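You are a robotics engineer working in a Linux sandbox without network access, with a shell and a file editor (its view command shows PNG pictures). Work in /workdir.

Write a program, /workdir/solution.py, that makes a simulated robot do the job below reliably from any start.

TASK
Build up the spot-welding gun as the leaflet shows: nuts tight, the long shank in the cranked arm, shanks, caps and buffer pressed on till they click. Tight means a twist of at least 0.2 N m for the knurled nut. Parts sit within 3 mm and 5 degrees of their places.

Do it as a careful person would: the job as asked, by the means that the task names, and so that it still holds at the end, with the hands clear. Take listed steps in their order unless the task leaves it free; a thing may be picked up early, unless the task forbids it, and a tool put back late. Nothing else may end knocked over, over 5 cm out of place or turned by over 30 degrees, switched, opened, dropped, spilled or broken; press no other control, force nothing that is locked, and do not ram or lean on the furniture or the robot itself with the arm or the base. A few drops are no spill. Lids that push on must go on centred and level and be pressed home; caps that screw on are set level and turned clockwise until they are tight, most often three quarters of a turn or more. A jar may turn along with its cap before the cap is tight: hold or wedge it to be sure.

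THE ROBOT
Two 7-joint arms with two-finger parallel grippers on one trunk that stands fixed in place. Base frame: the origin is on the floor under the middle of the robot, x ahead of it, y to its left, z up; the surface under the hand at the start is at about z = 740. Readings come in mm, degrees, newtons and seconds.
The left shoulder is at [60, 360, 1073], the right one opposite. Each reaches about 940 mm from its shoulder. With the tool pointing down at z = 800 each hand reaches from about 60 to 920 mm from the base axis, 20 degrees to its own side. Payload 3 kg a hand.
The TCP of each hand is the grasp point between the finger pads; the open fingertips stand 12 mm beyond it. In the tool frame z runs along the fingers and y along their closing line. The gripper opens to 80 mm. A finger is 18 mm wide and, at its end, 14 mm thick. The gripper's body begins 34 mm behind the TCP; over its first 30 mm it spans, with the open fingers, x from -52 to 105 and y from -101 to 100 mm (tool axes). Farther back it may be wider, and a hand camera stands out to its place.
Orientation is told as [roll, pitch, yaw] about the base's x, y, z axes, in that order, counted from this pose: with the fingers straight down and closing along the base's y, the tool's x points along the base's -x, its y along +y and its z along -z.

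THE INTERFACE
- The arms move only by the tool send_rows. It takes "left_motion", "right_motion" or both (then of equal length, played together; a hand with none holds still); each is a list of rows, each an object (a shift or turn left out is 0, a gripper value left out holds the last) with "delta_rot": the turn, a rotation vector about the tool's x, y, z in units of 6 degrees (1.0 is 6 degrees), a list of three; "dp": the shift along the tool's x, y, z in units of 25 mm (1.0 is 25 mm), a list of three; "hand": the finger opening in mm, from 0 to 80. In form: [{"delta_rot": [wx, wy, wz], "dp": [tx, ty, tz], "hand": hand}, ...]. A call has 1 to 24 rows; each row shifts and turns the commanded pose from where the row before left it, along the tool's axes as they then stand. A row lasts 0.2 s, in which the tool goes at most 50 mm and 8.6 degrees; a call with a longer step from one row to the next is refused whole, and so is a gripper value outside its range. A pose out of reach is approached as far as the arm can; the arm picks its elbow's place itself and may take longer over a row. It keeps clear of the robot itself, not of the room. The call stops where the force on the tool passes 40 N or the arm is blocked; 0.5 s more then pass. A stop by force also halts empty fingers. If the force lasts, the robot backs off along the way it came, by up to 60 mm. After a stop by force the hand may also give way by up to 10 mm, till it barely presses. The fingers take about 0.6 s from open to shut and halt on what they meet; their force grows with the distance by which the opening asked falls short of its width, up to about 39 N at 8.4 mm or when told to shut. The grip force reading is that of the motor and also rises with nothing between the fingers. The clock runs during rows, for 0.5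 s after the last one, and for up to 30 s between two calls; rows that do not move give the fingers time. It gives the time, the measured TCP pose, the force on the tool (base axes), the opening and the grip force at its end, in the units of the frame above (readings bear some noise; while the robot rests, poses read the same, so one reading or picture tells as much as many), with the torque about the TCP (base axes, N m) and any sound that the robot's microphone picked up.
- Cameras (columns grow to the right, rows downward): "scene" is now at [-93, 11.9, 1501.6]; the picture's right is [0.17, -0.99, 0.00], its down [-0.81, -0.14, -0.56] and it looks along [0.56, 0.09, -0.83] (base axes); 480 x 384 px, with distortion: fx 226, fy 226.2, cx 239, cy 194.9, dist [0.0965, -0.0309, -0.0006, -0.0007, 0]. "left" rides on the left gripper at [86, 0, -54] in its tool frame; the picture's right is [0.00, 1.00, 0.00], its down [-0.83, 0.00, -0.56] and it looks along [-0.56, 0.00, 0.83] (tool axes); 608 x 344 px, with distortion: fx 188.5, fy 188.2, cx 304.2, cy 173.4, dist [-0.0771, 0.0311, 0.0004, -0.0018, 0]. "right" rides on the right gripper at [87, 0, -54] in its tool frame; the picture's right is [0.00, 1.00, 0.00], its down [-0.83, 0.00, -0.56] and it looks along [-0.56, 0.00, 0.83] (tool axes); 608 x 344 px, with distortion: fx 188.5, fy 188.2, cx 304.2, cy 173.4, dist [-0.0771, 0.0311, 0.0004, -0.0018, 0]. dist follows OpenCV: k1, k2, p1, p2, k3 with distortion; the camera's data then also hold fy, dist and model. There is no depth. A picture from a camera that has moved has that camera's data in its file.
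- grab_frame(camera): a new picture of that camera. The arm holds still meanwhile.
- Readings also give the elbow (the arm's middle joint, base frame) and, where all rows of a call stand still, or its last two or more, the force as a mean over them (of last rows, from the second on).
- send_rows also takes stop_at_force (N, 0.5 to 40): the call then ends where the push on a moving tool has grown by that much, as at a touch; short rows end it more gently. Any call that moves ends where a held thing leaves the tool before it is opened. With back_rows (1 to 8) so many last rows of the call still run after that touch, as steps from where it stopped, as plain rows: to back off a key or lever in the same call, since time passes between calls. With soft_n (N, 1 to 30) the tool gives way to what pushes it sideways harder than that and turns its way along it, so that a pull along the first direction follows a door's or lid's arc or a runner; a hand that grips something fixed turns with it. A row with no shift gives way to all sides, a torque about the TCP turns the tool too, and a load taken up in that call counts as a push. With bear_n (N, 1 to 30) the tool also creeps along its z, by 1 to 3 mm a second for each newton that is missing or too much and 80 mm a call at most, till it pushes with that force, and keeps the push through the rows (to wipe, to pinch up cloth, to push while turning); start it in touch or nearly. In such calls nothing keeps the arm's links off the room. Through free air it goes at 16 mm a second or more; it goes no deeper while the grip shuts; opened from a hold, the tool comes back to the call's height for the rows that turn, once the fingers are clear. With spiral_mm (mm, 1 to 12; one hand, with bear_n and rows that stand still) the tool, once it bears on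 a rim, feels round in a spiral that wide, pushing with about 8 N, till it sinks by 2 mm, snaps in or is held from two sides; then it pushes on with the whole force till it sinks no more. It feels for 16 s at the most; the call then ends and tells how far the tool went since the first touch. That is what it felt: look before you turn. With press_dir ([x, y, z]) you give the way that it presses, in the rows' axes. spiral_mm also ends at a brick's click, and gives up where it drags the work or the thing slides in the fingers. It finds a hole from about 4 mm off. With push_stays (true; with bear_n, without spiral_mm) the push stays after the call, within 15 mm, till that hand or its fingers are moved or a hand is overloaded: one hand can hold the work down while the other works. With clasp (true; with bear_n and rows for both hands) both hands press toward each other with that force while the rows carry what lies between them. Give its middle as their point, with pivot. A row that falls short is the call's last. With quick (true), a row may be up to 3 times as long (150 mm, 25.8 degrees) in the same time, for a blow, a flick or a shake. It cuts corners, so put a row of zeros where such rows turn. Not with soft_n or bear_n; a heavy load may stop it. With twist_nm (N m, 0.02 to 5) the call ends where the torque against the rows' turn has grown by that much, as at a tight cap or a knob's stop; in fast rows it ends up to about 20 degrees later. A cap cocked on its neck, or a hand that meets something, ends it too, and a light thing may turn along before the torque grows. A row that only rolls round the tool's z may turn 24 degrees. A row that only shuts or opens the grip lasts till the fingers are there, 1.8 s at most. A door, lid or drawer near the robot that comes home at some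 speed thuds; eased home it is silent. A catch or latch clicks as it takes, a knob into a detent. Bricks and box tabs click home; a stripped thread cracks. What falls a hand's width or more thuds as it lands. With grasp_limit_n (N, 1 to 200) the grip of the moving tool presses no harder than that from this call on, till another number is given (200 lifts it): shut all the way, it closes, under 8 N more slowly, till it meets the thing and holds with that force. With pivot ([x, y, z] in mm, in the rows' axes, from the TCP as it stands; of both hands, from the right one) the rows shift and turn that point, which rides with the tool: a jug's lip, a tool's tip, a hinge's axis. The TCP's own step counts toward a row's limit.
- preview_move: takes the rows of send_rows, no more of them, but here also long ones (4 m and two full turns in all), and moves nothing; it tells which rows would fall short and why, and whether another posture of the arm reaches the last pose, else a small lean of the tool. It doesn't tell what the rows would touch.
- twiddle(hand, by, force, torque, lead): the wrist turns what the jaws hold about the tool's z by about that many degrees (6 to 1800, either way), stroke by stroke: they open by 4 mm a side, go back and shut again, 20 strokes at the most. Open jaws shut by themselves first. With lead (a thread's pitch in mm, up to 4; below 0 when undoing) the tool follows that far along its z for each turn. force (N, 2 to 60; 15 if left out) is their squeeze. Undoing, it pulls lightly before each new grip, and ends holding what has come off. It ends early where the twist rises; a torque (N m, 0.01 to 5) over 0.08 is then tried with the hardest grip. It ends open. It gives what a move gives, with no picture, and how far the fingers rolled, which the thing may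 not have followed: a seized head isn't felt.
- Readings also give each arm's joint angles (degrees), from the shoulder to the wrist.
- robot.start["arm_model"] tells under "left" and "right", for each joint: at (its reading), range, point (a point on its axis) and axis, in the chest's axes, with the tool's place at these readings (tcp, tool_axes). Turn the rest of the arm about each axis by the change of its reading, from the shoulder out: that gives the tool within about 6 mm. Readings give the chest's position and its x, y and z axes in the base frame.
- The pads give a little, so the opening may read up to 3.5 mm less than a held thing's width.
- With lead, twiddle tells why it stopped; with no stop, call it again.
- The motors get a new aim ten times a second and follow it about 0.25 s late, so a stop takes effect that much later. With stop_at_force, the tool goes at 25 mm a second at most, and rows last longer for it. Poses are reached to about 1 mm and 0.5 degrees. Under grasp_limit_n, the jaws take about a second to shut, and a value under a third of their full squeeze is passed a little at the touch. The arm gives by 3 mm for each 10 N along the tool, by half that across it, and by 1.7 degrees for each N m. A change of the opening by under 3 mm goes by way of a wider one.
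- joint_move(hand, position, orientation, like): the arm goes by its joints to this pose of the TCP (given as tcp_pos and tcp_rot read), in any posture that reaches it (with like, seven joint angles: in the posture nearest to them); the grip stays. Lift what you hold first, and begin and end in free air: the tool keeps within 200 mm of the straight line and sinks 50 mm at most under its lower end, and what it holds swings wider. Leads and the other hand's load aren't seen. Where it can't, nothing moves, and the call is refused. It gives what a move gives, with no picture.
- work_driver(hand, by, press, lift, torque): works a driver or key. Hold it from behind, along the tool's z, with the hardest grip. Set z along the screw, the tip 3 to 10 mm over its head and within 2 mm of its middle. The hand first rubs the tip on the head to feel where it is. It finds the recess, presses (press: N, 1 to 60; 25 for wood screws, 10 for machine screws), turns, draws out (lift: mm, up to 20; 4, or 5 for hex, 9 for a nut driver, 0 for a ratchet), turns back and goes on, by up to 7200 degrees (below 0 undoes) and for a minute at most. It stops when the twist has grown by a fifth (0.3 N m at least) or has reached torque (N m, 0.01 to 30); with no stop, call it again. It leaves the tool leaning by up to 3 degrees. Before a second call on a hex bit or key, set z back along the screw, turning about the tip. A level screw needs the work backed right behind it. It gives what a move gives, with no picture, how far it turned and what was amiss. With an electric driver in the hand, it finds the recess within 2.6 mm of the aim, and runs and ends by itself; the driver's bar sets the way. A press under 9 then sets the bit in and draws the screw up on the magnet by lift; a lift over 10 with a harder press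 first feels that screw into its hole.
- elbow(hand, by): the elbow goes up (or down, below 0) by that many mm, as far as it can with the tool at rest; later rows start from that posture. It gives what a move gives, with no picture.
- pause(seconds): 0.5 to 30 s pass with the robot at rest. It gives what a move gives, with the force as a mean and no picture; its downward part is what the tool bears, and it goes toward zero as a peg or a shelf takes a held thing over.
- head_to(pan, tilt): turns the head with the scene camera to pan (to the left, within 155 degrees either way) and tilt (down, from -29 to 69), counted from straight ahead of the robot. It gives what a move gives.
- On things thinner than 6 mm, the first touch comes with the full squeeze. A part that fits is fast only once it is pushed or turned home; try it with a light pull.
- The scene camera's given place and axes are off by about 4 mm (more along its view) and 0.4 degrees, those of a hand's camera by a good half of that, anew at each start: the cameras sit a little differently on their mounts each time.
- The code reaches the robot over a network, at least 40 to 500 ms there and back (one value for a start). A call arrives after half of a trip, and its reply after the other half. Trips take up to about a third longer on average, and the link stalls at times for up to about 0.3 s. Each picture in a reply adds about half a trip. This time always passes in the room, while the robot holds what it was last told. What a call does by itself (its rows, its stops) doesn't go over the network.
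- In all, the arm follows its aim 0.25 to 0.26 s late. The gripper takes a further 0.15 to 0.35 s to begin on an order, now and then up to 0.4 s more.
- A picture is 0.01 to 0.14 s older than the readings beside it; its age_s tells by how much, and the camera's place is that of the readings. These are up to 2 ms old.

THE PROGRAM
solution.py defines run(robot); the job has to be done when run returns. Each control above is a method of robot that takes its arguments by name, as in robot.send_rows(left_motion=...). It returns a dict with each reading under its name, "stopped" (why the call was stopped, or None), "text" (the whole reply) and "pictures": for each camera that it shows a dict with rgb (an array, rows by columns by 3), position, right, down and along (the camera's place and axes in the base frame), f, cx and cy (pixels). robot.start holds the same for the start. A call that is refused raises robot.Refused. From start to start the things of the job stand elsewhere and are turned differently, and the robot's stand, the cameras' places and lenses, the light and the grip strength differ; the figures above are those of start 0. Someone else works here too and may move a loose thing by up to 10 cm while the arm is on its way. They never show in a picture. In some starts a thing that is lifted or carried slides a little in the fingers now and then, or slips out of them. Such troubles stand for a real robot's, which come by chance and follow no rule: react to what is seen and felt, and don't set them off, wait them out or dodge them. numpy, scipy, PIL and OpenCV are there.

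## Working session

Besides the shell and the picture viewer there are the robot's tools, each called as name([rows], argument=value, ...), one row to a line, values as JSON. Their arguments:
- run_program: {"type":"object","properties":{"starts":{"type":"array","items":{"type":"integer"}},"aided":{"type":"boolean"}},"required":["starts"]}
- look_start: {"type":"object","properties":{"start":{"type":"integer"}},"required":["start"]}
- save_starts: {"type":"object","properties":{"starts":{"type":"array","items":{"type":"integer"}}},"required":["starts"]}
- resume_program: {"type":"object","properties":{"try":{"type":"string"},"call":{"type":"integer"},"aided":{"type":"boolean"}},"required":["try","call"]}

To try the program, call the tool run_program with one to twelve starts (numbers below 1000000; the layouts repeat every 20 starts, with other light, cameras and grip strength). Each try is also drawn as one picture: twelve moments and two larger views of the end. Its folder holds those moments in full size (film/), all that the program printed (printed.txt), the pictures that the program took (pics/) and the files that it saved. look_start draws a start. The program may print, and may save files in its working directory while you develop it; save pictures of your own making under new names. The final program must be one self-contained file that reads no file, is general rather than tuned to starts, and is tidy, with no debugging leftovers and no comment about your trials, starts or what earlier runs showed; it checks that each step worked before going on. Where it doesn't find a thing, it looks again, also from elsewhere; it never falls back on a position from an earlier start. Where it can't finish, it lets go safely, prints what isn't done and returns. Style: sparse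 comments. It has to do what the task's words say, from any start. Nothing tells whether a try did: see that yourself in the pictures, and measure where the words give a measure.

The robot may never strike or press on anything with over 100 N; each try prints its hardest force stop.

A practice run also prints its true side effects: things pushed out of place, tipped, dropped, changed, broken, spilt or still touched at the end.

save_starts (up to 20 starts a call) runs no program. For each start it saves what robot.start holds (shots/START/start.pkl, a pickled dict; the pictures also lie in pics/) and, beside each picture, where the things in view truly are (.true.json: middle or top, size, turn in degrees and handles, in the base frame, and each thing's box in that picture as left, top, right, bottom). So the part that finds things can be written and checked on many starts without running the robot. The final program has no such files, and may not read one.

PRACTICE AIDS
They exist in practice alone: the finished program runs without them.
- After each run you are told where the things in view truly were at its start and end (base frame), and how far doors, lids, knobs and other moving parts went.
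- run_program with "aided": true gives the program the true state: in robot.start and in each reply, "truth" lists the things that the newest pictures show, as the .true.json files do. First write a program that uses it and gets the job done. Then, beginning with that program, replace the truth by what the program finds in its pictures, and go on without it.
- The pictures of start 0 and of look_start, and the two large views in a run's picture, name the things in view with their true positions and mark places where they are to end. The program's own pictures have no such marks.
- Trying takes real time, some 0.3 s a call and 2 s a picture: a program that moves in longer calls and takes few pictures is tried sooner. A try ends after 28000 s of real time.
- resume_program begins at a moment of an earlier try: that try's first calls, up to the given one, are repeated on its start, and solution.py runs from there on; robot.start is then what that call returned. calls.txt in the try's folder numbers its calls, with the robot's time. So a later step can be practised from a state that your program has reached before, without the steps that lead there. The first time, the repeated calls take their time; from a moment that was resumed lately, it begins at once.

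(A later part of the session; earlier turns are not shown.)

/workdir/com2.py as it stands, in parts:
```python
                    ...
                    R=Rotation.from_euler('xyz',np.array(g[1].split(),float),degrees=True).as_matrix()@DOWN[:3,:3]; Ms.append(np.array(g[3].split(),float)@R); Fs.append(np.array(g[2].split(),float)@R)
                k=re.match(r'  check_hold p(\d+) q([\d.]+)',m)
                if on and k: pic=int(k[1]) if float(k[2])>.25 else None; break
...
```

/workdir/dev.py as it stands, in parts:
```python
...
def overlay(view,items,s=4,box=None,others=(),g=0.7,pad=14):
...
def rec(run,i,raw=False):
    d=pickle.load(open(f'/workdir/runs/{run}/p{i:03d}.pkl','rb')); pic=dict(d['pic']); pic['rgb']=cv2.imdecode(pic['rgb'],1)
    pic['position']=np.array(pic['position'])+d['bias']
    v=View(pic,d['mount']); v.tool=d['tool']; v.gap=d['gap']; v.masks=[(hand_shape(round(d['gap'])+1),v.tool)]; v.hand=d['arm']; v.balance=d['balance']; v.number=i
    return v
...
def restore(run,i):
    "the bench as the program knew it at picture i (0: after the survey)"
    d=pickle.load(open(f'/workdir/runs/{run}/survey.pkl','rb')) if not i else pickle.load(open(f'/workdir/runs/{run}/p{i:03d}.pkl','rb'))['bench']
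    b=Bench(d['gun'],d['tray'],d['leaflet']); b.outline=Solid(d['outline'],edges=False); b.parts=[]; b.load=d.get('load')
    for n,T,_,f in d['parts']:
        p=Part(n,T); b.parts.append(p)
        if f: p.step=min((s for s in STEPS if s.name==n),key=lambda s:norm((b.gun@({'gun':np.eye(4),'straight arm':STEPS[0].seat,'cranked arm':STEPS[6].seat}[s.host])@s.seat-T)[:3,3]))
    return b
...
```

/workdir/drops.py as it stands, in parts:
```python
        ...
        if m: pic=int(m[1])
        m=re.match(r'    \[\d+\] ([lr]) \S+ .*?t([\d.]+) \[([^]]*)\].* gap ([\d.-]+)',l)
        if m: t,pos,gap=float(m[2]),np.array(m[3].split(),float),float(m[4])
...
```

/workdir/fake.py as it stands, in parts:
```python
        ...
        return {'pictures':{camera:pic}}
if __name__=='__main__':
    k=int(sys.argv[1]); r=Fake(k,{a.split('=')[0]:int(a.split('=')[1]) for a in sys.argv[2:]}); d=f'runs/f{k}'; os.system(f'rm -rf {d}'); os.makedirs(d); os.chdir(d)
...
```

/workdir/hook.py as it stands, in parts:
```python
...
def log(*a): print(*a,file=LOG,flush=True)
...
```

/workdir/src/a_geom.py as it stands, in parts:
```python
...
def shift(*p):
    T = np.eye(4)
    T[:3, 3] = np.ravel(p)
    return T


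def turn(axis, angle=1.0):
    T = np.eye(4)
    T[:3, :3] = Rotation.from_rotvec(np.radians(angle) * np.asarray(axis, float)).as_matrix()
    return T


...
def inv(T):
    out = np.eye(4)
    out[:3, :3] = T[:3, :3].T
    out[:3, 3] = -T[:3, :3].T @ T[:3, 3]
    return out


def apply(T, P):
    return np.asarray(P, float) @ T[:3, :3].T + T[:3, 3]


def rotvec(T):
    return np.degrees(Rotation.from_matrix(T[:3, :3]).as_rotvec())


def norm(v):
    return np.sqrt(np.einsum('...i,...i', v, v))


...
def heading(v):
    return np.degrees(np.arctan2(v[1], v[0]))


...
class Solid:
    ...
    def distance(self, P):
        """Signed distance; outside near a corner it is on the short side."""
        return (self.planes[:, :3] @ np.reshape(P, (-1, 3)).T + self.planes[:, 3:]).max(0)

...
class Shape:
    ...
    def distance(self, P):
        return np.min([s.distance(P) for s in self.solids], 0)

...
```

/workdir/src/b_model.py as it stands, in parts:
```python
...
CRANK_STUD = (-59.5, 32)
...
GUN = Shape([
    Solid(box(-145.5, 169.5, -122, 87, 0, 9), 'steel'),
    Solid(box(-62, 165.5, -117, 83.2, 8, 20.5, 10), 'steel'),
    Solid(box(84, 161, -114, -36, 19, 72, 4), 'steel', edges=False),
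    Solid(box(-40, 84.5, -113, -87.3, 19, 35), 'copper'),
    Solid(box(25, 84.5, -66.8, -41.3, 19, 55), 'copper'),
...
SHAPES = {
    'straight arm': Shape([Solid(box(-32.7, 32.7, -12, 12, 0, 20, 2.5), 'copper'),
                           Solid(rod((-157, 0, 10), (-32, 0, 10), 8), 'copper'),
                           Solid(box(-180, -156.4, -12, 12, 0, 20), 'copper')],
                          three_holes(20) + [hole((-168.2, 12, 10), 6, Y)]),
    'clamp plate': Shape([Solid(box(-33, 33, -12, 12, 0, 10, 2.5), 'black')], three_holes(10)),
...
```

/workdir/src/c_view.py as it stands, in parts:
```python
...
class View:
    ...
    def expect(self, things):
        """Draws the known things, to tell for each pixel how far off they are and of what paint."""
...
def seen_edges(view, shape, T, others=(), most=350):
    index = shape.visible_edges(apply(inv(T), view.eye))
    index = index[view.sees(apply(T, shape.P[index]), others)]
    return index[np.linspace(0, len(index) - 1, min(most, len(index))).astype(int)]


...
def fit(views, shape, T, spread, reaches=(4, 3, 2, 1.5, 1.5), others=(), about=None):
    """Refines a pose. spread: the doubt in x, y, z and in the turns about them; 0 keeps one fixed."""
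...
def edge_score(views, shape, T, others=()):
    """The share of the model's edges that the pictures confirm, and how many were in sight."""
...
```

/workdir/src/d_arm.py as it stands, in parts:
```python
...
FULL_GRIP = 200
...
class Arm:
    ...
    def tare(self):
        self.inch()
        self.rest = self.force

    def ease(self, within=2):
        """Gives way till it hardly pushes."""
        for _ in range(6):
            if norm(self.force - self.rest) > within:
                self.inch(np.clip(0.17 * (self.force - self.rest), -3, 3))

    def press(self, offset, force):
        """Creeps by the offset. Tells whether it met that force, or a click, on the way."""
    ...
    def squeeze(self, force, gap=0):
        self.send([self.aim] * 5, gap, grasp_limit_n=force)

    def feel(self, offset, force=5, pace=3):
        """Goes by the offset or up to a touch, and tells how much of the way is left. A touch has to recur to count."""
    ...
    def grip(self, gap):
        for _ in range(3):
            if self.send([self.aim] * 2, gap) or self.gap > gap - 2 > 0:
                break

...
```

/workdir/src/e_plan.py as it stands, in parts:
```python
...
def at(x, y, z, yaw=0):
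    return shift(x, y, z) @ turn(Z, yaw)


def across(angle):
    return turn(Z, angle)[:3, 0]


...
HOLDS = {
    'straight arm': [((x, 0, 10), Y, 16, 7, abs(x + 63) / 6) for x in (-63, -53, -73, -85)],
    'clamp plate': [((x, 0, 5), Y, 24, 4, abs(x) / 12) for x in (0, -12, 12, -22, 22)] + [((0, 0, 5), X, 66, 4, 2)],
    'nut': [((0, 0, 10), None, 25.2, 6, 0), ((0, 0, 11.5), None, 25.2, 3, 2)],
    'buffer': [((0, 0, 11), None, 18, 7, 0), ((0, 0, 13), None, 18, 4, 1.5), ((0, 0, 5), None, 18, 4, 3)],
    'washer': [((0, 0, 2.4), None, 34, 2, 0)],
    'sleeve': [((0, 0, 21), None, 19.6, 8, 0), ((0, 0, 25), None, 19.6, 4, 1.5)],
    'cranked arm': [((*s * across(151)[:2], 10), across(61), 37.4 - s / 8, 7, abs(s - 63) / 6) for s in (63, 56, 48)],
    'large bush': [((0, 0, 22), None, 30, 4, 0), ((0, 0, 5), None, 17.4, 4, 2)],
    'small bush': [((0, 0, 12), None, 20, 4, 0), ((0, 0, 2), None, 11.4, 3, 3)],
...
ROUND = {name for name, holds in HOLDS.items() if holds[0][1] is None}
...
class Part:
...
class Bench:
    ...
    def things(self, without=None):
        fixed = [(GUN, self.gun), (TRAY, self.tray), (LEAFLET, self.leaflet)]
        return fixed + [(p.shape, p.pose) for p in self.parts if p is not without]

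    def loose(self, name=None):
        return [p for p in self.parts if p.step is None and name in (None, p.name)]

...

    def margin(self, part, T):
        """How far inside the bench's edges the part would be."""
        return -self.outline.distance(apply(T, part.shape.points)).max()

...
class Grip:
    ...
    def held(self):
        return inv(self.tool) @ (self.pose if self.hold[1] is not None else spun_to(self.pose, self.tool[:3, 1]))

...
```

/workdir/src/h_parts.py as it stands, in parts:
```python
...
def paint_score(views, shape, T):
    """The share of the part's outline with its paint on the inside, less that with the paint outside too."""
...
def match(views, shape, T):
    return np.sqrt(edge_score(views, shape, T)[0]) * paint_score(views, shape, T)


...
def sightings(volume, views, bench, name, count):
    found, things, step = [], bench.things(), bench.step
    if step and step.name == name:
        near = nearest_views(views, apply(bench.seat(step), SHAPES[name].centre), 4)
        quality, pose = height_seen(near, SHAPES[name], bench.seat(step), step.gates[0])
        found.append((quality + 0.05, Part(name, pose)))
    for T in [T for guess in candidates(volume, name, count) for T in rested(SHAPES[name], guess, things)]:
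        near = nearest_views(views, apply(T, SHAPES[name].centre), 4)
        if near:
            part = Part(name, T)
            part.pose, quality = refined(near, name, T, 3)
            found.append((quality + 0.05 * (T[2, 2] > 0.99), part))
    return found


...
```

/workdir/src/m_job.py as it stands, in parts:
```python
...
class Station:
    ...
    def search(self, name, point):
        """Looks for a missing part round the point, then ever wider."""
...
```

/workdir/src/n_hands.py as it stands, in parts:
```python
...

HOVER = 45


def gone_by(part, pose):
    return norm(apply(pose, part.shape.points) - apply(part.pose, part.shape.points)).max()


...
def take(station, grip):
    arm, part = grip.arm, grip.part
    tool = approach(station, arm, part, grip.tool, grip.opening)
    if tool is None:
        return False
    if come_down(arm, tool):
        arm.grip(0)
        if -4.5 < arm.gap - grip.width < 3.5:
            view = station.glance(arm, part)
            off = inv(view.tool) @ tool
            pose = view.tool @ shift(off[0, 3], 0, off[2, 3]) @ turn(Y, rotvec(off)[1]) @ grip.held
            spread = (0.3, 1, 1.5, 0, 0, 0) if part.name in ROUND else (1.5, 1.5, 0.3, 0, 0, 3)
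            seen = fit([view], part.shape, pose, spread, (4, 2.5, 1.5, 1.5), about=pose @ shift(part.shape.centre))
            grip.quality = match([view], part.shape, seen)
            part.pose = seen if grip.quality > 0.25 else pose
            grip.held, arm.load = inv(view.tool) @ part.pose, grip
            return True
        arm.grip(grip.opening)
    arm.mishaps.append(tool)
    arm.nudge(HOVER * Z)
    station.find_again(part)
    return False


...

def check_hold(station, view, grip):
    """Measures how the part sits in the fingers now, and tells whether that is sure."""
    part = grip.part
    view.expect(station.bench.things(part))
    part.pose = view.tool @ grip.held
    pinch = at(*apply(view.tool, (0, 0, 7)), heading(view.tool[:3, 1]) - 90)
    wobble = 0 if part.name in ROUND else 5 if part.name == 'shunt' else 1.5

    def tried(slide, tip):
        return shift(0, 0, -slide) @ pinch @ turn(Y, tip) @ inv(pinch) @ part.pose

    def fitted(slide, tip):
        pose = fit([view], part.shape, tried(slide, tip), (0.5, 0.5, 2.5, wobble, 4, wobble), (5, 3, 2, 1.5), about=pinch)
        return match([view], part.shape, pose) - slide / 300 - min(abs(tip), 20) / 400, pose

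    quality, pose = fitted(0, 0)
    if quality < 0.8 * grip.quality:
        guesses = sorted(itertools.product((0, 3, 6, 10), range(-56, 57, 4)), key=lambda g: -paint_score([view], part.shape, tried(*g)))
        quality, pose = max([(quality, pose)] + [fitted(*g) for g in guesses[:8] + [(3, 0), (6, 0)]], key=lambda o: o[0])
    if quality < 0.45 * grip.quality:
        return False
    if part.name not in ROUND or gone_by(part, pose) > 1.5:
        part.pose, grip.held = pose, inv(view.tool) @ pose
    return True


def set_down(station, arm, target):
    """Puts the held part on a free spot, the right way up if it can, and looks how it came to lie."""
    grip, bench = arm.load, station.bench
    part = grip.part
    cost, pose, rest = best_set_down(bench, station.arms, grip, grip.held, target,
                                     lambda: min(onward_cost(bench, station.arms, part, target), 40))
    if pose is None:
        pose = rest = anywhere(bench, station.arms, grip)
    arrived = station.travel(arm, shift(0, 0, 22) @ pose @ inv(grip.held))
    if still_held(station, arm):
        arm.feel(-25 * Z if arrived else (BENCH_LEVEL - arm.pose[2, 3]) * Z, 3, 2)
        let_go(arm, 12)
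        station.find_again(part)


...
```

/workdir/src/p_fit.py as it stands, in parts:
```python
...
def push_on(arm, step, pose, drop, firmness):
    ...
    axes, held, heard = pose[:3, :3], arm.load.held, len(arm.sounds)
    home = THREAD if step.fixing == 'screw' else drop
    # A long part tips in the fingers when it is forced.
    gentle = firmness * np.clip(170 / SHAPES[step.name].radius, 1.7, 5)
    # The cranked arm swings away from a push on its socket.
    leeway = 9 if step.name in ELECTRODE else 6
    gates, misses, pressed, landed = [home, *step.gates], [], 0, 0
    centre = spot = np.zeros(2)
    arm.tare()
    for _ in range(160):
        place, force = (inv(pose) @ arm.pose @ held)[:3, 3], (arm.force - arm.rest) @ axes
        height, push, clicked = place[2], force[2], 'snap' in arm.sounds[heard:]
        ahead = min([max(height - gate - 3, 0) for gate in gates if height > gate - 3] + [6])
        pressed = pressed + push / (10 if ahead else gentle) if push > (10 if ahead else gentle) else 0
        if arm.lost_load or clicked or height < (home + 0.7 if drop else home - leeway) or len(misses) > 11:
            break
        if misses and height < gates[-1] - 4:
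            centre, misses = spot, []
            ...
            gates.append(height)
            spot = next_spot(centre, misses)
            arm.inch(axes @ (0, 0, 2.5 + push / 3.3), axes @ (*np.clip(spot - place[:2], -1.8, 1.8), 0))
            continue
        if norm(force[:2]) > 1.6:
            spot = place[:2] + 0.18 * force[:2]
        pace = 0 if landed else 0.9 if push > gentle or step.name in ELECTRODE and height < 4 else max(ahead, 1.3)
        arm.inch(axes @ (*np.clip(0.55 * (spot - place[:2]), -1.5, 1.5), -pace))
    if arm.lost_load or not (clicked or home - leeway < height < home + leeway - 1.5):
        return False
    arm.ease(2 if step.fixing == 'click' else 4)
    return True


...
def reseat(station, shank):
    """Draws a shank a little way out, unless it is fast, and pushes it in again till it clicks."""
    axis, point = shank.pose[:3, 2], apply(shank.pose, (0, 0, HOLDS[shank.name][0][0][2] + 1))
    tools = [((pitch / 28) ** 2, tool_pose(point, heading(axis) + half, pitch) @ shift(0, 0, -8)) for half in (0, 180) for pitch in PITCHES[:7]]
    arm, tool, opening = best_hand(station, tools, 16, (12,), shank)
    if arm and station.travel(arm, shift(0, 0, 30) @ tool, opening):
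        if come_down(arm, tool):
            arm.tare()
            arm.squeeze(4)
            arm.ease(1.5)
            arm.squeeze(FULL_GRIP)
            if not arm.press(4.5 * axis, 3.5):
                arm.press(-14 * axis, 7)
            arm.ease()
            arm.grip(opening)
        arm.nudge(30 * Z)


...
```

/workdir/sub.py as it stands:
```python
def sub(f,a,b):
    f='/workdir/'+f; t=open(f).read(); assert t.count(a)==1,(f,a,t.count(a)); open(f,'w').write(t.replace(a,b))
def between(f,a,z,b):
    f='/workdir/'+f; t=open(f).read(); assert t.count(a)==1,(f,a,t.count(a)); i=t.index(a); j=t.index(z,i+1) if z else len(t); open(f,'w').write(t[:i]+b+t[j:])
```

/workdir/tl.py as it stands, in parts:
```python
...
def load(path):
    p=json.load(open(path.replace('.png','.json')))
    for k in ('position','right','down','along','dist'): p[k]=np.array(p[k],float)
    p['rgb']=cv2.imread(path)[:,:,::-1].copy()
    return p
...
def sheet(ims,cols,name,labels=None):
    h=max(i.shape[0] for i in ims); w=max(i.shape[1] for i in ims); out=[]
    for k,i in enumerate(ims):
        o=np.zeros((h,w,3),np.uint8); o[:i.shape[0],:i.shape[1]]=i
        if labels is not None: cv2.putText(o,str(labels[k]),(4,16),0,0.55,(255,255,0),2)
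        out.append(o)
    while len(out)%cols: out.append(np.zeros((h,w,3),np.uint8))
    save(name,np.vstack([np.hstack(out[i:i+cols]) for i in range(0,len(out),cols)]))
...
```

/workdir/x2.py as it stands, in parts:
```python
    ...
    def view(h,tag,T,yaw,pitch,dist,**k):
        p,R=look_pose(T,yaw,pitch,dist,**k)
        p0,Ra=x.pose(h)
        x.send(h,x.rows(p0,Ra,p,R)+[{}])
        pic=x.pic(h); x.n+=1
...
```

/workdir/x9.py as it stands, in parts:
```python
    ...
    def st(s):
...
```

```bash
cd /workdir && python - <<'E'
from sub import *
f='src/p_fit.py'
sub(f,"not (clicked or home - leeway < height < home + leeway - 1.5)","not (clicked or home - leeway < height < min(home + leeway - 1.5, step.gates[-1] - 3))")
between(f,"""            arm.tare()
            arm.squeeze(4)""","            arm.ease()\n            arm.grip(opening)","""            clicks = station.clicks
            arm.tare()
            arm.squeeze(4)
            arm.ease(1.5)
            arm.squeeze(FULL_GRIP)
            fast = station.clicks > clicks or arm.press(4.5 * axis, 3.5)
            if not fast or station.clicks < clicks:
                arm.press(-14 * axis, 7)
""")
E
grep -H "^ !hold" runs/01[256]_*/log.txt | sed 's/runs.//; s/.log.txt//' | cut -c1-150; for f in runs/015_start2[12]/log.txt; do grep -n "^STEP\|^ !hold" $f | tail -8; done
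```

```text
012_start12: !hold False [0.0 0.0 0.0] [0.0 0.0 0.0]  <T[-3.6 -7.9 -21.3] t44 y10>
012_start12: !hold True [-0.0 -0.0 -1.9] [0.1 0.5 -0.0]  <T[-2.8 -2.0 2.6] t19>
012_start12: !hold True [2.4 0.1 -1.0] [-0.1 9.2 0.0]  <T[2.7 1.3 1.0] t15>
012_start13: !hold True [-1.4 -0.1 0.5] [-0.1 -3.8 0.0]  <T[-2.7 0.6 -0.2] t1>
012_start14: !hold True [-1.4 0.4 -0.2] [-0.0 0.0 -0.0]  <T[0.3 -1.0 -1.3] t0>
012_start14: !hold True [-1.2 0.2 -0.2] [-0.0 0.0 0.0]  <T[-1.2 2.8 0.0] t0>
012_start15: !hold True [-1.0 -0.1 3.3] [-0.0 -0.8 0.1]  <T[-0.2 1.0 3.0] t3 y0>
012_start15: !hold False [0.0 0.0 0.0] [0.0 0.0 0.0]  <T[-2.5 -1.3 14.8] t1>
012_start17: !hold False [0.0 0.0 0.0] [0.0 0.0 0.0]  <T[-7.9 -9.9 -38.7] t44 y11>
012_start18: !hold False [0.0 0.0 0.0] [0.0 0.0 0.0]  <T[-3.5 -4.8 -32.6] t34 y5>
012_start18: !hold True [-0.5 0.1 5.7] [-0.4 6.0 -0.2]  <T[-0.1 0.9 -1.8] t7 y-0>
012_start18: !hold True [-1.0 0.2 1.2] [-0.2 -3.0 -0.0]  <T[-1.7 -0.4 1.2] t3>
012_start18: !hold True [1.0 0.3 -1.8] [0.1 -12.7 -0.2]  <T[-0.3 2.2 -5.5] t3 y6>
012_start19: !hold True [3.7 -0.1 3.6] [-0.2 16.6 0.1]  <T[-0.9 38.7 -18.9] t114 y1>
012_start19: !hold False [0.0 0.0 0.0] [0.0 0.0 0.0]  <T[-7.8 -9.8 -39.1] t43 y10>
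015_start21: !hold p23 True [-0.4 0.1 2.1] [0.6 1.3 0.4]  <T[0.6 -0.3 1.4] t3 y1>
015_start21: !hold p24 True [0.5 0.4 1.5] [1.0 13.1 0.2]  <T[-0.0 1.0 0.0] t16 y0>
015_start21: !hold p70 True [-11.2 -0.2 -1.0] [0.0 -45.1 -0.1]  <T[-10.5 3.1 -0.8] t2>
015_start22: !hold p110 True [-10.7 0.0 -1.4] [-0.0 -44.1 -0.1]  <T[-9.3 -5.7 -2.3] t1>
015_start23: !hold p63 True [-0.4 -1.1 23.9] [-2.0 36.4 1.7]  <T[-7.3 -9.1 -8.8] t42 y5>
015_start23: !hold p69 True [-1.7 -0.3 27.5] [1.3 -39.3 -1.0]  <T[-1.4 -5.7 0.3] t34 y-3>
015_start23: !hold p75 True [-2.4 -0.3 28.0] [1.4 -40.6 -0.6]  <T[-1.9 -5.7 0.3] t35 y-3>
015_start23: !hold p81 True [2.4 1.4 13.0] [1.7 -15.5 1.1]  <T[-6.6 -9.9 -15.5] t34 y5>
015_start23: !hold p87 True [0.3 -0.2 4.0] [-0.3 -5.1 -0.4]  <T[1.0 -1.1 -0.4] t5 y-1>
015_start23: !hold p93 True [-1.4 0.1 27.5] [2.0 -40.7 -0.3]  <T[-3.2 -9.3 -2.4] t32 y-5>
015_start24: !hold p29 True [-0.6 0.1 1.8] [0.2 3.9 -0.2]  <T[-0.1 1.5 -0.3] t4 y1>
015_start24: !hold p86 True [1.8 -0.2 -1.0] [-0.2 0.1 -1.8]  <T[-1.1 0.1 -1.5] t0 y0>
015_start25: !hold p94 True [-0.2 -0.3 1.5] [3.3 1.1 -0.1]  <T[-0.2 5.3 0.6] t0 y3>
015_start25: !hold p107 True [0.1 0.6 -2.0] [1.5 -0.6 0.5]  <T[0.3 1.9 -2.5] t0 y2>
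015_start25: !hold p108 True [-1.6 0.6 -1.6] [2.9 15.7 -0.7]  <T[0.1 1.7 8.4] t14 y2>
015_start25: !hold p114 True [-1.5 0.3 -0.4] [1.4 0.7 -1.7]  <T[-0.3 -0.4 -1.8] t0 y-0>
015_start25: !hold p137 True [0.1 0.1 -2.3] [-0.0 0.4 0.0] 
015_start30: !hold p112 True [0.2 0.8 -1.4] [1.8 -0.6 0.1]  <T[-0.6 0.9 -1.7] t0 y0>
015_start30: !hold p113 True [-0.0 0.2 -1.6] [2.0 -0.6 0.0]  <T[-0.4 -0.1 -2.4] t0 y1>
015_start33: !hold p94 True [-0.1 -0.5 5.7] [-1.1 21.2 0.9]  <T[0.7 3.8 14.7] t15 y1>
015_start33: !hold p100 True [-0.9 1.0 -1.2] [2.6 -0.9 -1.2]  <T[0.8 -0.0 -1.7] t0 y0>
015_start33: !hold p101 True [-0.1 0.4 -1.9] [2.3 -0.6 -0.1]  <T[1.1 -0.4 -2.4] t0 y1>
015_start39: !hold p98 True [1.9 -0.1 -0.9] [-0.3 0.1 -1.7]  <T[0.0 -0.6 -1.4] t0 y-0>
016_start23: !hold p34 True [-0.2 0.4 2.5] [-0.4 -2.3 2.1]  <T[2.8 0.2 0.8] t1 y-3>
016_start23: !hold p35 False [0.0 0.0 0.0] [0.0 0.0 0.0]  <T[7.3 0.2 -0.9] t2 y-12>
016_start23: !hold p41 True [1.1 -0.7 0.9] [-0.1 1.5 1.7]  <T[0.5 -0.5 -1.1] t1 y-0>
016_start23: !hold p42 True [1.3 -0.8 1.1] [0.3 -0.2 3.6]  <T[1.1 -0.6 -1.1] t0 y-1>
016_start23: !hold p74 True [-0.8 0.0 1.7] [-0.0 -2.8 0.0]  <T[0.6 -0.3 -0.1] t0>
016_start33: !hold p72 True [4.5 -0.1 9.9] [-0.0 56.8 -0.2] 
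365:STEP 3 buffer t440.6 pic40
419:STEP 4 washer t482.6 pic44
487:STEP 5 sleeve t531.7 pic48
562:STEP 6 cranked arm t588.5 pic52
639:STEP 7 large bush t644.9 pic57
735:STEP 8 small bush t714.1 pic61
788:STEP 9 pin t755.9 pic66
807: !hold p70 True [-11.2 -0.2 -1.0] [0.0 -45.1 -0.1]  <T[-10.5 3.1 -0.8] t2>
374:STEP 3 buffer t507.2 pic65
437:STEP 4 washer t556.2 pic69
500:STEP 5 sleeve t599.1 pic73
576:STEP 6 cranked arm t653.2 pic77
651:STEP 7 large bush t712.8 pic82
868:STEP 8 small bush t985.9 pic101
917:STEP 9 pin t1025.4 pic106
936: !hold p110 True [-10.7 0.0 -1.4] [-0.0 -44.1 -0.1]  <T[-9.3 -5.7 -2.3] t1>
```

```bash
cd /workdir && cat > ch.py <<'E'
"replays check_hold on saved views: python ch.py RUN:PIC ..."
from dev import *
class S: pass
def case(run,i):
    v=rec(run,i); b=restore(run,i); (name,held),=[x for x in b.load.values()]
    part=min(b.loose(name),key=lambda p:norm(p.centre-v.tool[:3,3])) if len(b.loose(name))==1 else None
    L=open(f'/workdir/runs/{run}/log.txt').read().split('\n'); k=next(j for j,l in enumerate(L) if f'] pic {i} ' in l)
    t=next(l for l in L[k::-1] if l.startswith('  take')); c=next(l for l in L[k::-1] if l.startswith(' choose'))
    if part is None:
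        xyz=np.array(re.search(r'\[([^]]*)\]',c)[1].split(),float); part=min(b.loose(name),key=lambda p:norm(p.centre-xyz))
    g=S(); g.part,g.held,g.quality=part,held,float(re.search(r' q([\d.]+)',t)[1]); g.hold=min(HOLDS[name],key=lambda h:norm(apply(held,h[0])-(0,0,6))); st=S(); st.bench=b
    return st,v,g
if __name__=='__main__':
    ims=[];lab=[]
    for a in sys.argv[1:]:
        run,i=a.split(':'); st,v,g=case(run,int(i)); h=g.held; p0=v.tool@h
        v.expect(st.bench.things(g.part)); q0=match([v],g.part.shape,p0); e0=edge_score([v],g.part.shape,p0); s0=paint_score([v],g.part.shape,p0)
        ok=check_hold(st,v,g); p1=v.tool@g.held
        print(a,g.part.name,'take q',g.quality,'nominal %.2f edge %.2f/%d paint %.2f'%(q0,*e0,s0),ok,'new %.2f edge %.2f/%d paint %.2f'%(match([v],g.part.shape,p1),*edge_score([v],g.part.shape,p1),paint_score([v],g.part.shape,p1)),rotvec(g.held@inv(h)))
        ims.append(overlay(v,[(g.part.shape,p0),(g.part.shape,p1)],4,np.array((244,140,364,260)))); lab.append(a)
    sheet(ims,3,'v/a.png',lab)
E
OMP_NUM_THREADS=1 python ch.py 015_start21:70 015_start22:110 016_start33:72 016_start23:74 016_start24:77 016_start30:76
```

```text
015_start21:70 pin take q 0.68 nominal 0.34 edge 0.45/76 paint 0.50 True new 0.41 edge 0.67/40 paint 0.50 [  0.   -45.17  -0.05]
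015_start22:110 pin take q 0.77 nominal 0.50 edge 0.43/76 paint 0.76 True new 0.60 edge 0.60/41 paint 0.78 [ -0.   -44.19  -0.11]
016_start33:72 cap take q 0.59 nominal 0.23 edge 0.45/43 paint 0.34 True new 0.33 edge 0.46/42 paint 0.49 [ 0.   -1.02  0.  ]
016_start23:74 pin take q 0.76 nominal 0.71 edge 0.58/76 paint 0.94 True new 0.79 edge 0.69/75 paint 0.96 [-0.   -2.71  0.  ]
016_start24:77 cap take q 0.59 nominal 0.41 edge 0.52/44 paint 0.57 True new 0.41 edge 0.52/44 paint 0.57 [0. 0. 0.]
016_start30:76 cap take q 0.74 nominal 0.58 edge 0.60/43 paint 0.75 True new 0.58 edge 0.60/43 paint 0.75 [0. 0. 0.]
```

View /workdir/v/a.png

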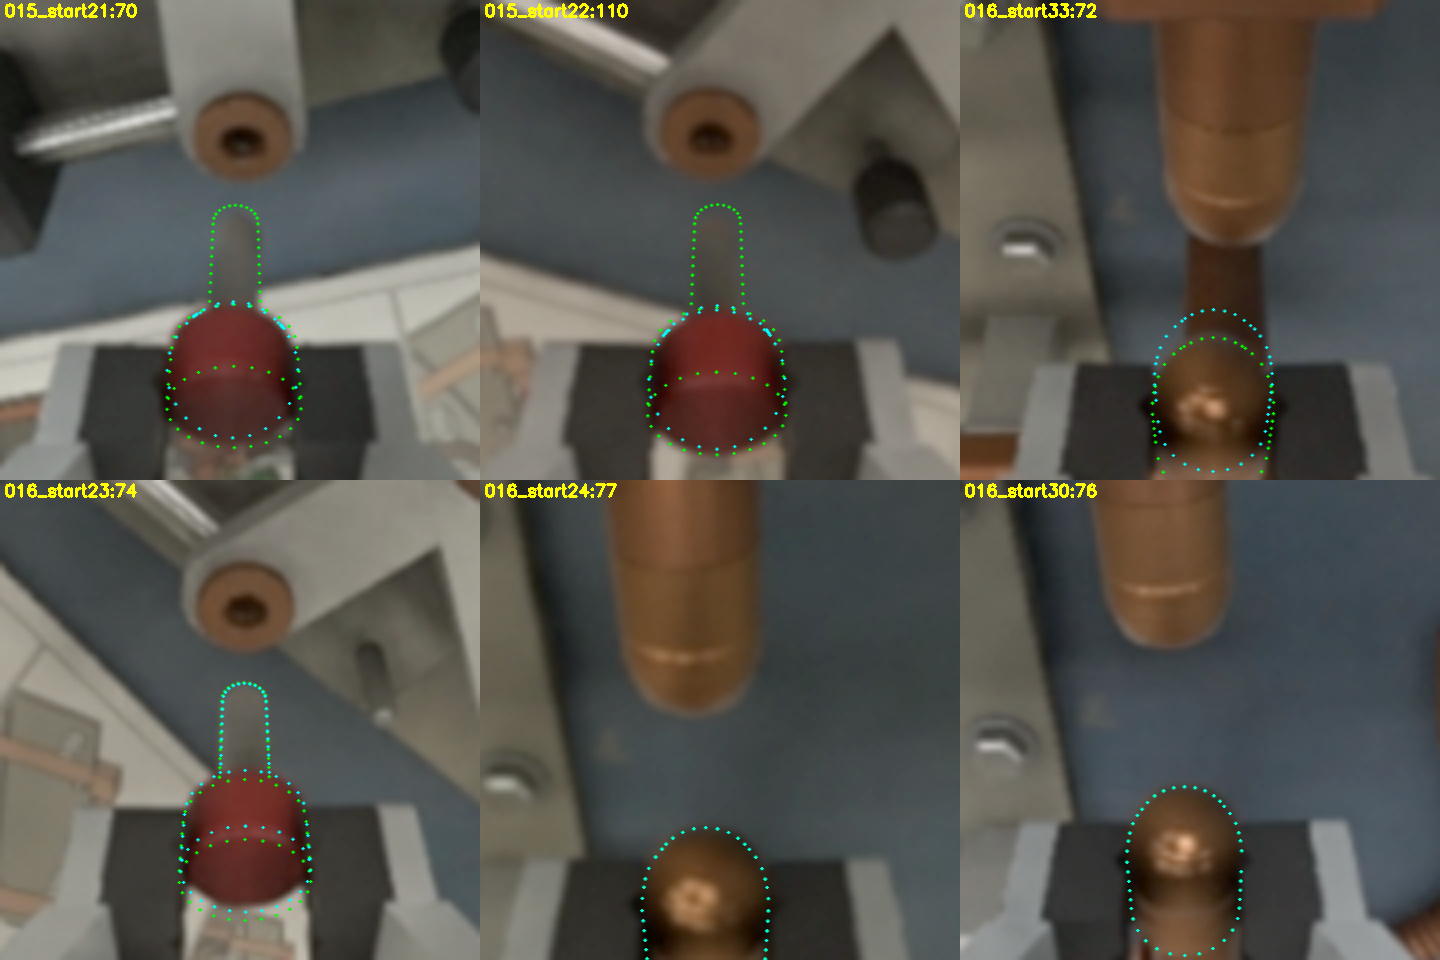

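```bash
cd /workdir && python - <<'E'
from sub import *
f='src/n_hands.py'
between(f,"def check_hold(","def set_down(",'''def check_hold(station, view, grip):
    """Measures how the part sits in the fingers now, and tells whether that is sure."""
    part, small = grip.part, grip.part.name in ROUND
    view.expect(station.bench.things(part))
    part.pose = view.tool @ grip.held
    pinch = at(*apply(view.tool, (0, 0, 7)), heading(view.tool[:3, 1]) - 90)
    roll, tip, swivel = (0, 2, 0) if small else WOBBLES.get(part.name, (1.5, 4, 1.5))
    in_sight = len(seen_edges(view, part.shape, part.pose))

    def tried(slide, angle):
        return shift(0, 0, -slide) @ pinch @ turn(Z if swivel > tip else Y, angle) @ inv(pinch) @ part.pose

    def fitted(slide, angle):
        pose = fit([view], part.shape, tried(slide, angle), (0.5, 0.5, 2.5, roll, tip, swivel), (5, 3, 2, 1.5), about=pinch)
        score, count = edge_score([view], part.shape, pose)
        score = score * min(count / (in_sight + 1), 1) - gone_by(part, pose) / 70 if small else match([view], part.shape, pose)
        return score - slide / 300 - min(abs(angle), 20) / 400, pose

    quality, pose = fitted(0, 0)
    if quality < 0.8 * grip.quality:
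        guesses = itertools.product((0, 3, 6, 10), range(-24, 25, 8) if small else range(-56, 57, 4))
        guesses = sorted(guesses, key=lambda g: -paint_score([view], part.shape, tried(*g)))
        quality, pose = max([(quality, pose)] + [fitted(*g) for g in guesses[:8] + [(3, 0), (6, 0)]], key=lambda o: o[0])
    if quality < 0.45 * grip.quality:
        return small
    if not small or gone_by(part, pose) > 1.5:
        part.pose, grip.held = pose, inv(view.tool) @ pose
    return True


''')
sub(f,"HOVER = 45\n","HOVER = 45\n# How freely a held part rolls, tips and swivels in the fingers.\nWOBBLES = {'shunt': (5, 4, 5), 'cranked arm': (1.5, 3, 6)}\n")
sub(f,"""            grip.held, arm.load = inv(view.tool) @ part.pose, grip
            return True
        arm.grip(grip.opening)
""","""            grip.held, arm.load = inv(view.tool) @ part.pose, grip
            if arm.feel(10 * Z, 16, 5) < 3:
                return True
            arm.load = None
        arm.grip(grip.opening)
""")
sub('src/e_plan.py',"""    'cranked arm': [((*s * across(151)[:2], 10), across(61), 37.4 - s / 8, 7, abs(s - 63) / 6) for s in (63, 56, 48)],
""","""    'cranked arm': [((*CRANK_STUD, 30), across(a), 7.6, 7, abs(a - 116) / 40) for a in (116, 86, 146, 56, 176, 26)]
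    + [((*s * across(151)[:2], 10), across(61), 37.4 - s / 8, 7, 3 + abs(s - 63) / 6) for s in (63, 56, 48)],
""")
sub('src/h_parts.py',"""        if near:
            part = Part(name, T)""","""        if near and not bench.buries(apply(T, SHAPES[name].centre)):
            part = Part(name, T)""")
sub('src/e_plan.py',"""    def margin(self""","""    def buries(self, point):
        \"\"\"Whether the point lies inside a block of the gun; parts may well stand on its posts.\"\"\"
        point = apply(inv(self.gun), point)
        return any(s.distance(point)[0] < 0 for s in GUN.solids if s.paint != 'steel' or s.radius > 35)

    def margin(self""")
E
OMP_NUM_THREADS=1 python ch.py 015_start21:70 015_start22:110 016_start33:72 016_start23:74 016_start24:77 016_start30:76 015_start25:137 016_start23:34 016_start23:35 016_start23:41 016_start23:42 016_start24:37; python lg.py 016_start23 6,7 | cut -c1-200
```

```text
015_start21:70 pin take q 0.68 nominal 0.34 edge 0.45/76 paint 0.50 True new 0.34 edge 0.45/76 paint 0.50 [0. 0. 0.]
015_start22:110 pin take q 0.77 nominal 0.50 edge 0.43/76 paint 0.76 True new 0.50 edge 0.43/76 paint 0.76 [0. 0. 0.]
016_start33:72 cap take q 0.59 nominal 0.23 edge 0.45/43 paint 0.34 True new 0.23 edge 0.45/43 paint 0.34 [0. 0. 0.]
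016_start23:74 pin take q 0.76 nominal 0.71 edge 0.58/76 paint 0.94 True new 0.76 edge 0.63/76 paint 0.96 [ 0.    0.14 -0.  ]
016_start24:77 cap take q 0.59 nominal 0.41 edge 0.52/44 paint 0.57 True new 0.41 edge 0.52/44 paint 0.57 [0. 0. 0.]
016_start30:76 cap take q 0.74 nominal 0.58 edge 0.60/43 paint 0.75 True new 0.58 edge 0.60/43 paint 0.75 [0. 0. 0.]
015_start25:137 cap take q 0.5 nominal 0.40 edge 0.30/78 paint 0.72 True new 0.58 edge 0.61/78 paint 0.74 [-0.    0.28  0.  ]
016_start23:34 cranked arm take q 0.55 nominal 0.24 edge 0.18/350 paint 0.55 True new 0.61 edge 0.61/350 paint 0.79 [ 0.15 -1.07  4.81]
016_start23:35 cranked arm take q 0.55 nominal 0.11 edge 0.17/350 paint 0.26 True new 0.60 edge 0.60/350 paint 0.77 [-0.1  -1.29 12.13]
016_start23:41 cranked arm take q 0.49 nominal 0.47 edge 0.36/350 paint 0.79 True new 0.68 edge 0.66/350 paint 0.84 [-0.12  1.48  1.74]
016_start23:42 cranked arm take q 0.49 nominal 0.27 edge 0.24/350 paint 0.54 True new 0.52 edge 0.48/350 paint 0.75 [ 0.38 -0.23  3.69]
STEP 6 cranked arm t247.4 pic31
 choose 2.1 fit L0/0 y-58 cranked arm [351.4 530.2 760.3] t0 <T[0.6 -0.2 -0.3] t0 y0> 0s
  approach p32 q0.66 off [0.1 -0.0 0.2] 0.1  <T[0.5 -0.2 -0.4] t0 y0>
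  take gap 7.5/7.6 q0.55  <T[0.6 0.2 -0.4] t0 y0>
 !com [0.3 -0.2 -4.0] [8.8 -33.8 6.2] [-54.1 25.6 35.2] gap 7.5
 !hold p34 True [-0.2 0.4 2.5] [-0.4 -2.3 2.1]  <T[2.8 0.2 0.8] t1 y-3>
 !push failed calls 54 at [-1.8 -0.8 51.9] drop 0 misses [0.6 0.8] [-0.8 -1.3] [-0.0 0.5] [0.1 -1.7] [1.5 -0.1] [-0.8 0.2] [-1.7 2.3] [0.0 1.5] [-2.4 -0.0] [0.8 -1.2] [2.5 1.4] [-1.2 0.6] [] pitch 2
 !hold p35 False [0.0 0.0 0.0] [0.0 0.0 0.0]  <T[7.3 0.2 -0.9] t2 y-12>
 !bring failed gap 7.4
 !set_down
 !search cranked arm [425.8 625.0 761.1]
 !unwind left [38.6 28.5 -72.3 142.2 46.8 38.5 39.5]
 !review 3 last p38 forgot [] found ['cranked arm [424.3 629.9 760.0] t0 <T[0.7 0.1 0.0] t0 y0>'] missing []
 choose 5.6 fit L0/0 y-104 cranked arm [424.3 629.9 760.0] t0 <T[0.7 0.1 0.0] t0 y0> 1s
  approach p39 q0.63 off [-0.1 -0.1 0.3] -0.0  <T[0.9 0.1 -0.3] t0 y0>
  take gap 7.4/7.6 q0.49  <T[0.4 0.2 -0.5] t0 y0>
 !com [-0.1 -0.0 -4.2] [16.2 17.5 0.0] [-56.3 27.7 34.9] gap 7.4
 !hold p41 True [1.1 -0.7 0.9] [-0.1 1.5 1.7]  <T[0.5 -0.5 -1.1] t1 y-0>
  push calls 29 at [-0.4 1.2 2.9] drop 0 misses  [] pitch 1
 !hold p42 True [1.3 -0.8 1.1] [0.3 -0.2 3.6]  <T[1.1 -0.6 -1.1] t0 y-1>
  seen [43] h-0.1 q0.29  <T[4.8 -0.5 0.3] t1 y-5>
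 !seen [43, 44, 45] h0.5 q0.28  <T[4.8 -0.5 0.3] t1 y-5>
  fast []
 !elbow  left ('[3.1 20.5 14.8 126.6 -9.8 34.1 -49.9]', '[242.6 327.3 1342.7]', 468.7) -> [3.1 20.5 14.8 126.6 -9.8 34.0 -49.8] [242.6 327.3 1342.7] 472.1 [583.0 186.4 859.7] clock: 472.1 left_tcp_pos
 !elbow  right ('[-24.6 -44.7 -11.0 162.4 -8.6 61.7 -38.5]', '[-95.4 -304.0 1354.5]', 472.1) -> [-24.5 -44.5 -11.0 162.4 -8.7 61.7 -38.5] [-94.9 -305.2 1356.7] 473.0 [309.1 -538.2 1039.6] clock: 473.0
STEP 7 large bush t473.0 pic45
 choose 35.8 relay R-36/0 y89 large bush [645.4 -196.2 752.2] t180 <T[0.6 0.2 -0.2] t180> 12s
  approach p46 q0.00 off [-0.0 -0.0 -0.0] 0.0  <T[53.7 -25.8 -0.2] t180>
 !search large bush [645.4 -196.2 752.2]
 !review 3 last p49 forgot [] found ['large bush [726.1 -235.4 751.7] t180 <T[-0.1 0.4 0.3] t180>'] missing []
 !take failed
 choose 35.5 relay R-36/0 y59 large bush [726.1 -235.4 751.7] t180 <T[-0.1 0.4 0.3] t180> 11s
  approach p50 q0.76 off [0.1 1.0 -0.0] 0.0  <T[-0.2 -0.6 0.3] t180>
  take gap 17.0/17.4 q0.73  <T[0.8 -0.5 -0.5] t179>
 !set_down
 !unwind right [76.7 34.2 -4.2 104.1 -48.2 67.0 -45.0]
 !search large bush [350.0 174.7 755.6]
 !review 3 last p54 forgot [] found ['large bush [348.2 179.5 751.6] t73 <T[0.8 0.5 -0.6] t73>'] missing []
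 choose 10.5 relay L17/5 y-37 large bush [348.2 179.5 751.6] t73 <T[0.8 0.5 -0.6] t73> 9s
  approach p55 q0.86 off [0.2 -0.1 -0.1] -0.7  <T[0.6 0.6 -0.6] t73>
  take gap 28.8/30.0 q0.70  <T[0.4 0.6 0.3] t73>
 !set_down
 !search large bush [326.5 -74.7 754.5]
 !review 3 last p59 forgot [] found ['large bush [329.4 -71.3 751.8] t0 <T[0.6 0.3 0.2] t0>'] missing []
 choose 1.5 fit L0/0 y-59 large bush [329.4 -71.3 751.8] t0 <T[0.6 0.3 0.2] t0> 1s
  approach p60 q0.87 off [0.1 -0.2 -0.0] 0.0  <T[0.5 0.5 0.2] t0>
  take gap 28.8/30.0 q0.79  <T[1.0 0.1 -0.1] t1>
  hold p62 True [0.0 0.0 0.0] [0.0 0.0 0.0]  <T[0.3 0.4 0.3] t1>
 !push failed calls 83 at [-0.2 -0.3 19.2] drop 3 misses [-0.1 0.0] [0.4 -0.3] [0.2 0.2] [-0.7 0.0] [-0.6 -0.3] [-0.6 -0.1] [-0.7 -0.0] [-0.4 0.1] [0.5 0.4] [-0.6 0.1] [0.6 -0.3] [0.1 -0.3] [] pitch 1
  hold p63 True [-0.7 0.1 0.9] [0.0 -3.6 -0.0]  <T[-0.4 0.5 0.6] t4>
  push calls 26 at [0.3 0.4 3.1] drop 3 misses  [] pitch 3
  seen [64] h1.1 q0.88  <T[0.7 1.4 1.3] t1>
  fast []Traceback (most recent call last):
  File "/workdir/ch.py", line 16, in <module>
    run,i=a.split(':'); st,v,g=case(run,int(i)); h=g.held; p0=v.tool@h
                               ~~~~^^^^^^^^^^^^
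  File "/workdir/ch.py", line 5, in case
    v=rec(run,i); b=restore(run,i); (name,held),=[x for x in b.load.values()]
                                    ^^^^^^^^^^^^
ValueError: not enough values to unpack (expected 1, got 0)
```

```bash
cd /workdir && sed -i "s/across(a), 7.6, 7, abs/across(a), 7.6, 5, abs/" src/e_plan.py && for r in 016_start24 015_start29 012_start16; do python lg.py $r 4 v | cut -c1-250 | head -28 | grep -A14 "take gap" | sed 's/M\[[^]]*\]//; s/q\[[^]]*\]//'; echo; done; python lg.py 016_start24 4 | cut -c1-200
```

```text
  take gap 31.6/34.0 q0.58  <T[-0.3 1.3 0.2] t0>
    [120] l 5  t262.3 [491.9 -179.9 874.8] r[0.0 -0.2 -45.1] F[-1.3 0.1 -0.6]  gap 31.6 gf 34.1  
    [121] l 10  t265.9 [495.8 91.2 863.6] r[0.2 -0.2 -30.3] F[0.4 0.3 -0.2]  gap 0.0 gf 26.4  {row 10 (left hand): the held thing left the tool'}
 !travel failed left [496.2 90.0 862.8] [496.6 89.8 863.3] stopped in row 10 (left hand): the held thing left the tool
 !bring failed gap 0.0
 !search washer [496.6 89.8 775.0]
    [122] l 1  t267.6 [515.8 79.1 880.0] r[-0.1 0.2 -31.7] F[0.1 0.7 0.6]  gap 79.8 gf 0.0  
    [123] pic 33 left
    [124] l 11  t271.2 [512.7 107.0 880.0] r[-0.3 -0.2 43.3] F[0.0 -0.7 -1.0]  gap 79.8 gf 0.0  
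    [125] pic 34 left
    [126] l 20  t276.8 [488.6 69.4 879.8] r[-0.1 0.0 -106.9] F[0.0 -0.3 -0.1]  gap 79.8 gf 0.1  
    [127] pic 35 left
 !review 3 last p35 forgot [] found ['washer [516.4 -33.7 762.3] t0 <T[-1.4 0.7 -0.3] t180>'] missing []

  take gap 32.6/34.0 q0.65  <T[-0.8 -0.4 -0.0] t1>
    [284] l 5  t471.8 [579.7 -134.1 875.6] r[0.0 -0.2 -74.6] F[0.3 0.6 0.3]  gap 32.6 gf 41.2  
    [285] l 8  t474.8 [546.2 89.4 862.5] r[0.2 -0.2 -30.2] F[0.5 -0.4 0.6]  gap 0.0 gf 28.9  {row 8 (left hand): the held thing left the tool'}
 !travel failed left [547.6 90.2 861.2] [547.3 90.0 862.7] stopped in row 8 (left hand): the held thing left the tool
 !bring failed gap 0.0
 !search washer [547.3 90.0 775.0]
    [286] l 1  t476.2 [567.1 78.1 877.9] r[-0.1 0.2 -28.7] F[-0.6 -0.3 0.4]  gap 79.2 gf 0.0  
    [287] pic 45 left
    [288] l 11  t479.2 [562.7 106.3 879.4] r[-0.2 0.1 46.1] F[-0.2 0.3 -0.7]  gap 79.2 gf 0.0  
    [289] pic 46 left
    [290] l 20  t483.9 [540.4 65.8 879.2] r[-0.3 0.1 -104.3] F[0.4 0.3 -0.1]  gap 79.2 gf 0.0  
    [291] pic 47 left

  take gap 32.8/34.0
    [291] r 5  t519.6 [636.2 -164.2 873.8] r[0.2 0.2 30.1] F[0.2 -0.4 -0.6]  gap 32.8 gf 23.5  
    [292] r 9  t522.5 [593.8 88.7 862.6] r[0.2 0.4 45.1] F[-0.2 -0.2 -0.1]  gap 0.0 gf 18.2  {row 9 (right hand): the held thing left the tool' 'heard': 'thud'}
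 !travel failed right [595.1 88.7 862.2] [593.6 88.0 862.8] stopped in row 9 (right hand): the held thing left the tool
 !bring failed gap 0.0
 !search washer [593.6 88.0 775.0]
    [293] r 1  t524.0 [611.6 104.1 878.5] r[0.0 0.1 40.0] F[0.0 0.2 -0.3]  gap 79.6 gf 0.1  
    [294] pic 45 right
    [295] r 11  t527.1 [583.7 109.9 878.7] r[-0.1 0.0 115.3] F[0.5 0.2 0.1]  gap 79.6 gf 0.1  
    [296] pic 46 right
    [297] r 20  t532.0 [613.1 76.0 879.0] r[0.0 0.2 -35.1] F[-0.6 0.5 -0.6]  gap 79.6 gf 0.1  
    [298] pic 47 right
 !review 3 last p47 forgot [] found ['washer [621.3 45.6 763.9] t0 <T[0.7 1.4 -1.9] t180>'] missing []
 choose inf None None 1s
    [299] r 24  t540.0 [322.9 -537.3 1035.8] r[0.1 0.0 9.2] F[0.0 -0.6 -0.8]  gap 79.6 gf 0.0  

STEP 4 washer t232.8 pic30
 choose 2.0 fit L0/0 y-45 washer [492.4 -180.9 757.4] t0 <T[-1.4 -0.1 -0.4] t0> 0s
  approach p31 q0.73 off [0.2 -0.7 -0.0] 0.0  <T[-1.6 0.6 -0.4] t0>
  take gap 31.6/34.0 q0.58  <T[-0.3 1.3 0.2] t0>
 !travel failed left [496.2 90.0 862.8] [496.6 89.8 863.3] stopped in row 10 (left hand): the held thing left the tool
 !bring failed gap 0.0
 !search washer [496.6 89.8 775.0]
 !review 3 last p35 forgot [] found ['washer [516.4 -33.7 762.3] t0 <T[-1.4 0.7 -0.3] t180>'] missing []
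 choose 4.8 fit R9/0 y0 washer [516.4 -33.7 762.3] t0 <T[-1.4 0.7 -0.3] t180> 1s
  approach p36 q0.75 off [0.3 0.6 -0.0] 0.0  <T[-1.7 0.2 -0.3] t180>
  take gap 31.5/34.0 q0.73  <T[-2.5 0.2 1.4] t179>
  hold p38 True [0.0 0.0 0.0] [0.0 0.0 0.0]  <T[-1.6 -0.5 1.1] t180>
  push calls 21 at [1.8 -0.0 13.7] drop 14 misses  [] pitch 10
  seen [39] h0.8 q0.87  <T[-0.8 0.3 -0.0] t180>
  fast []
```

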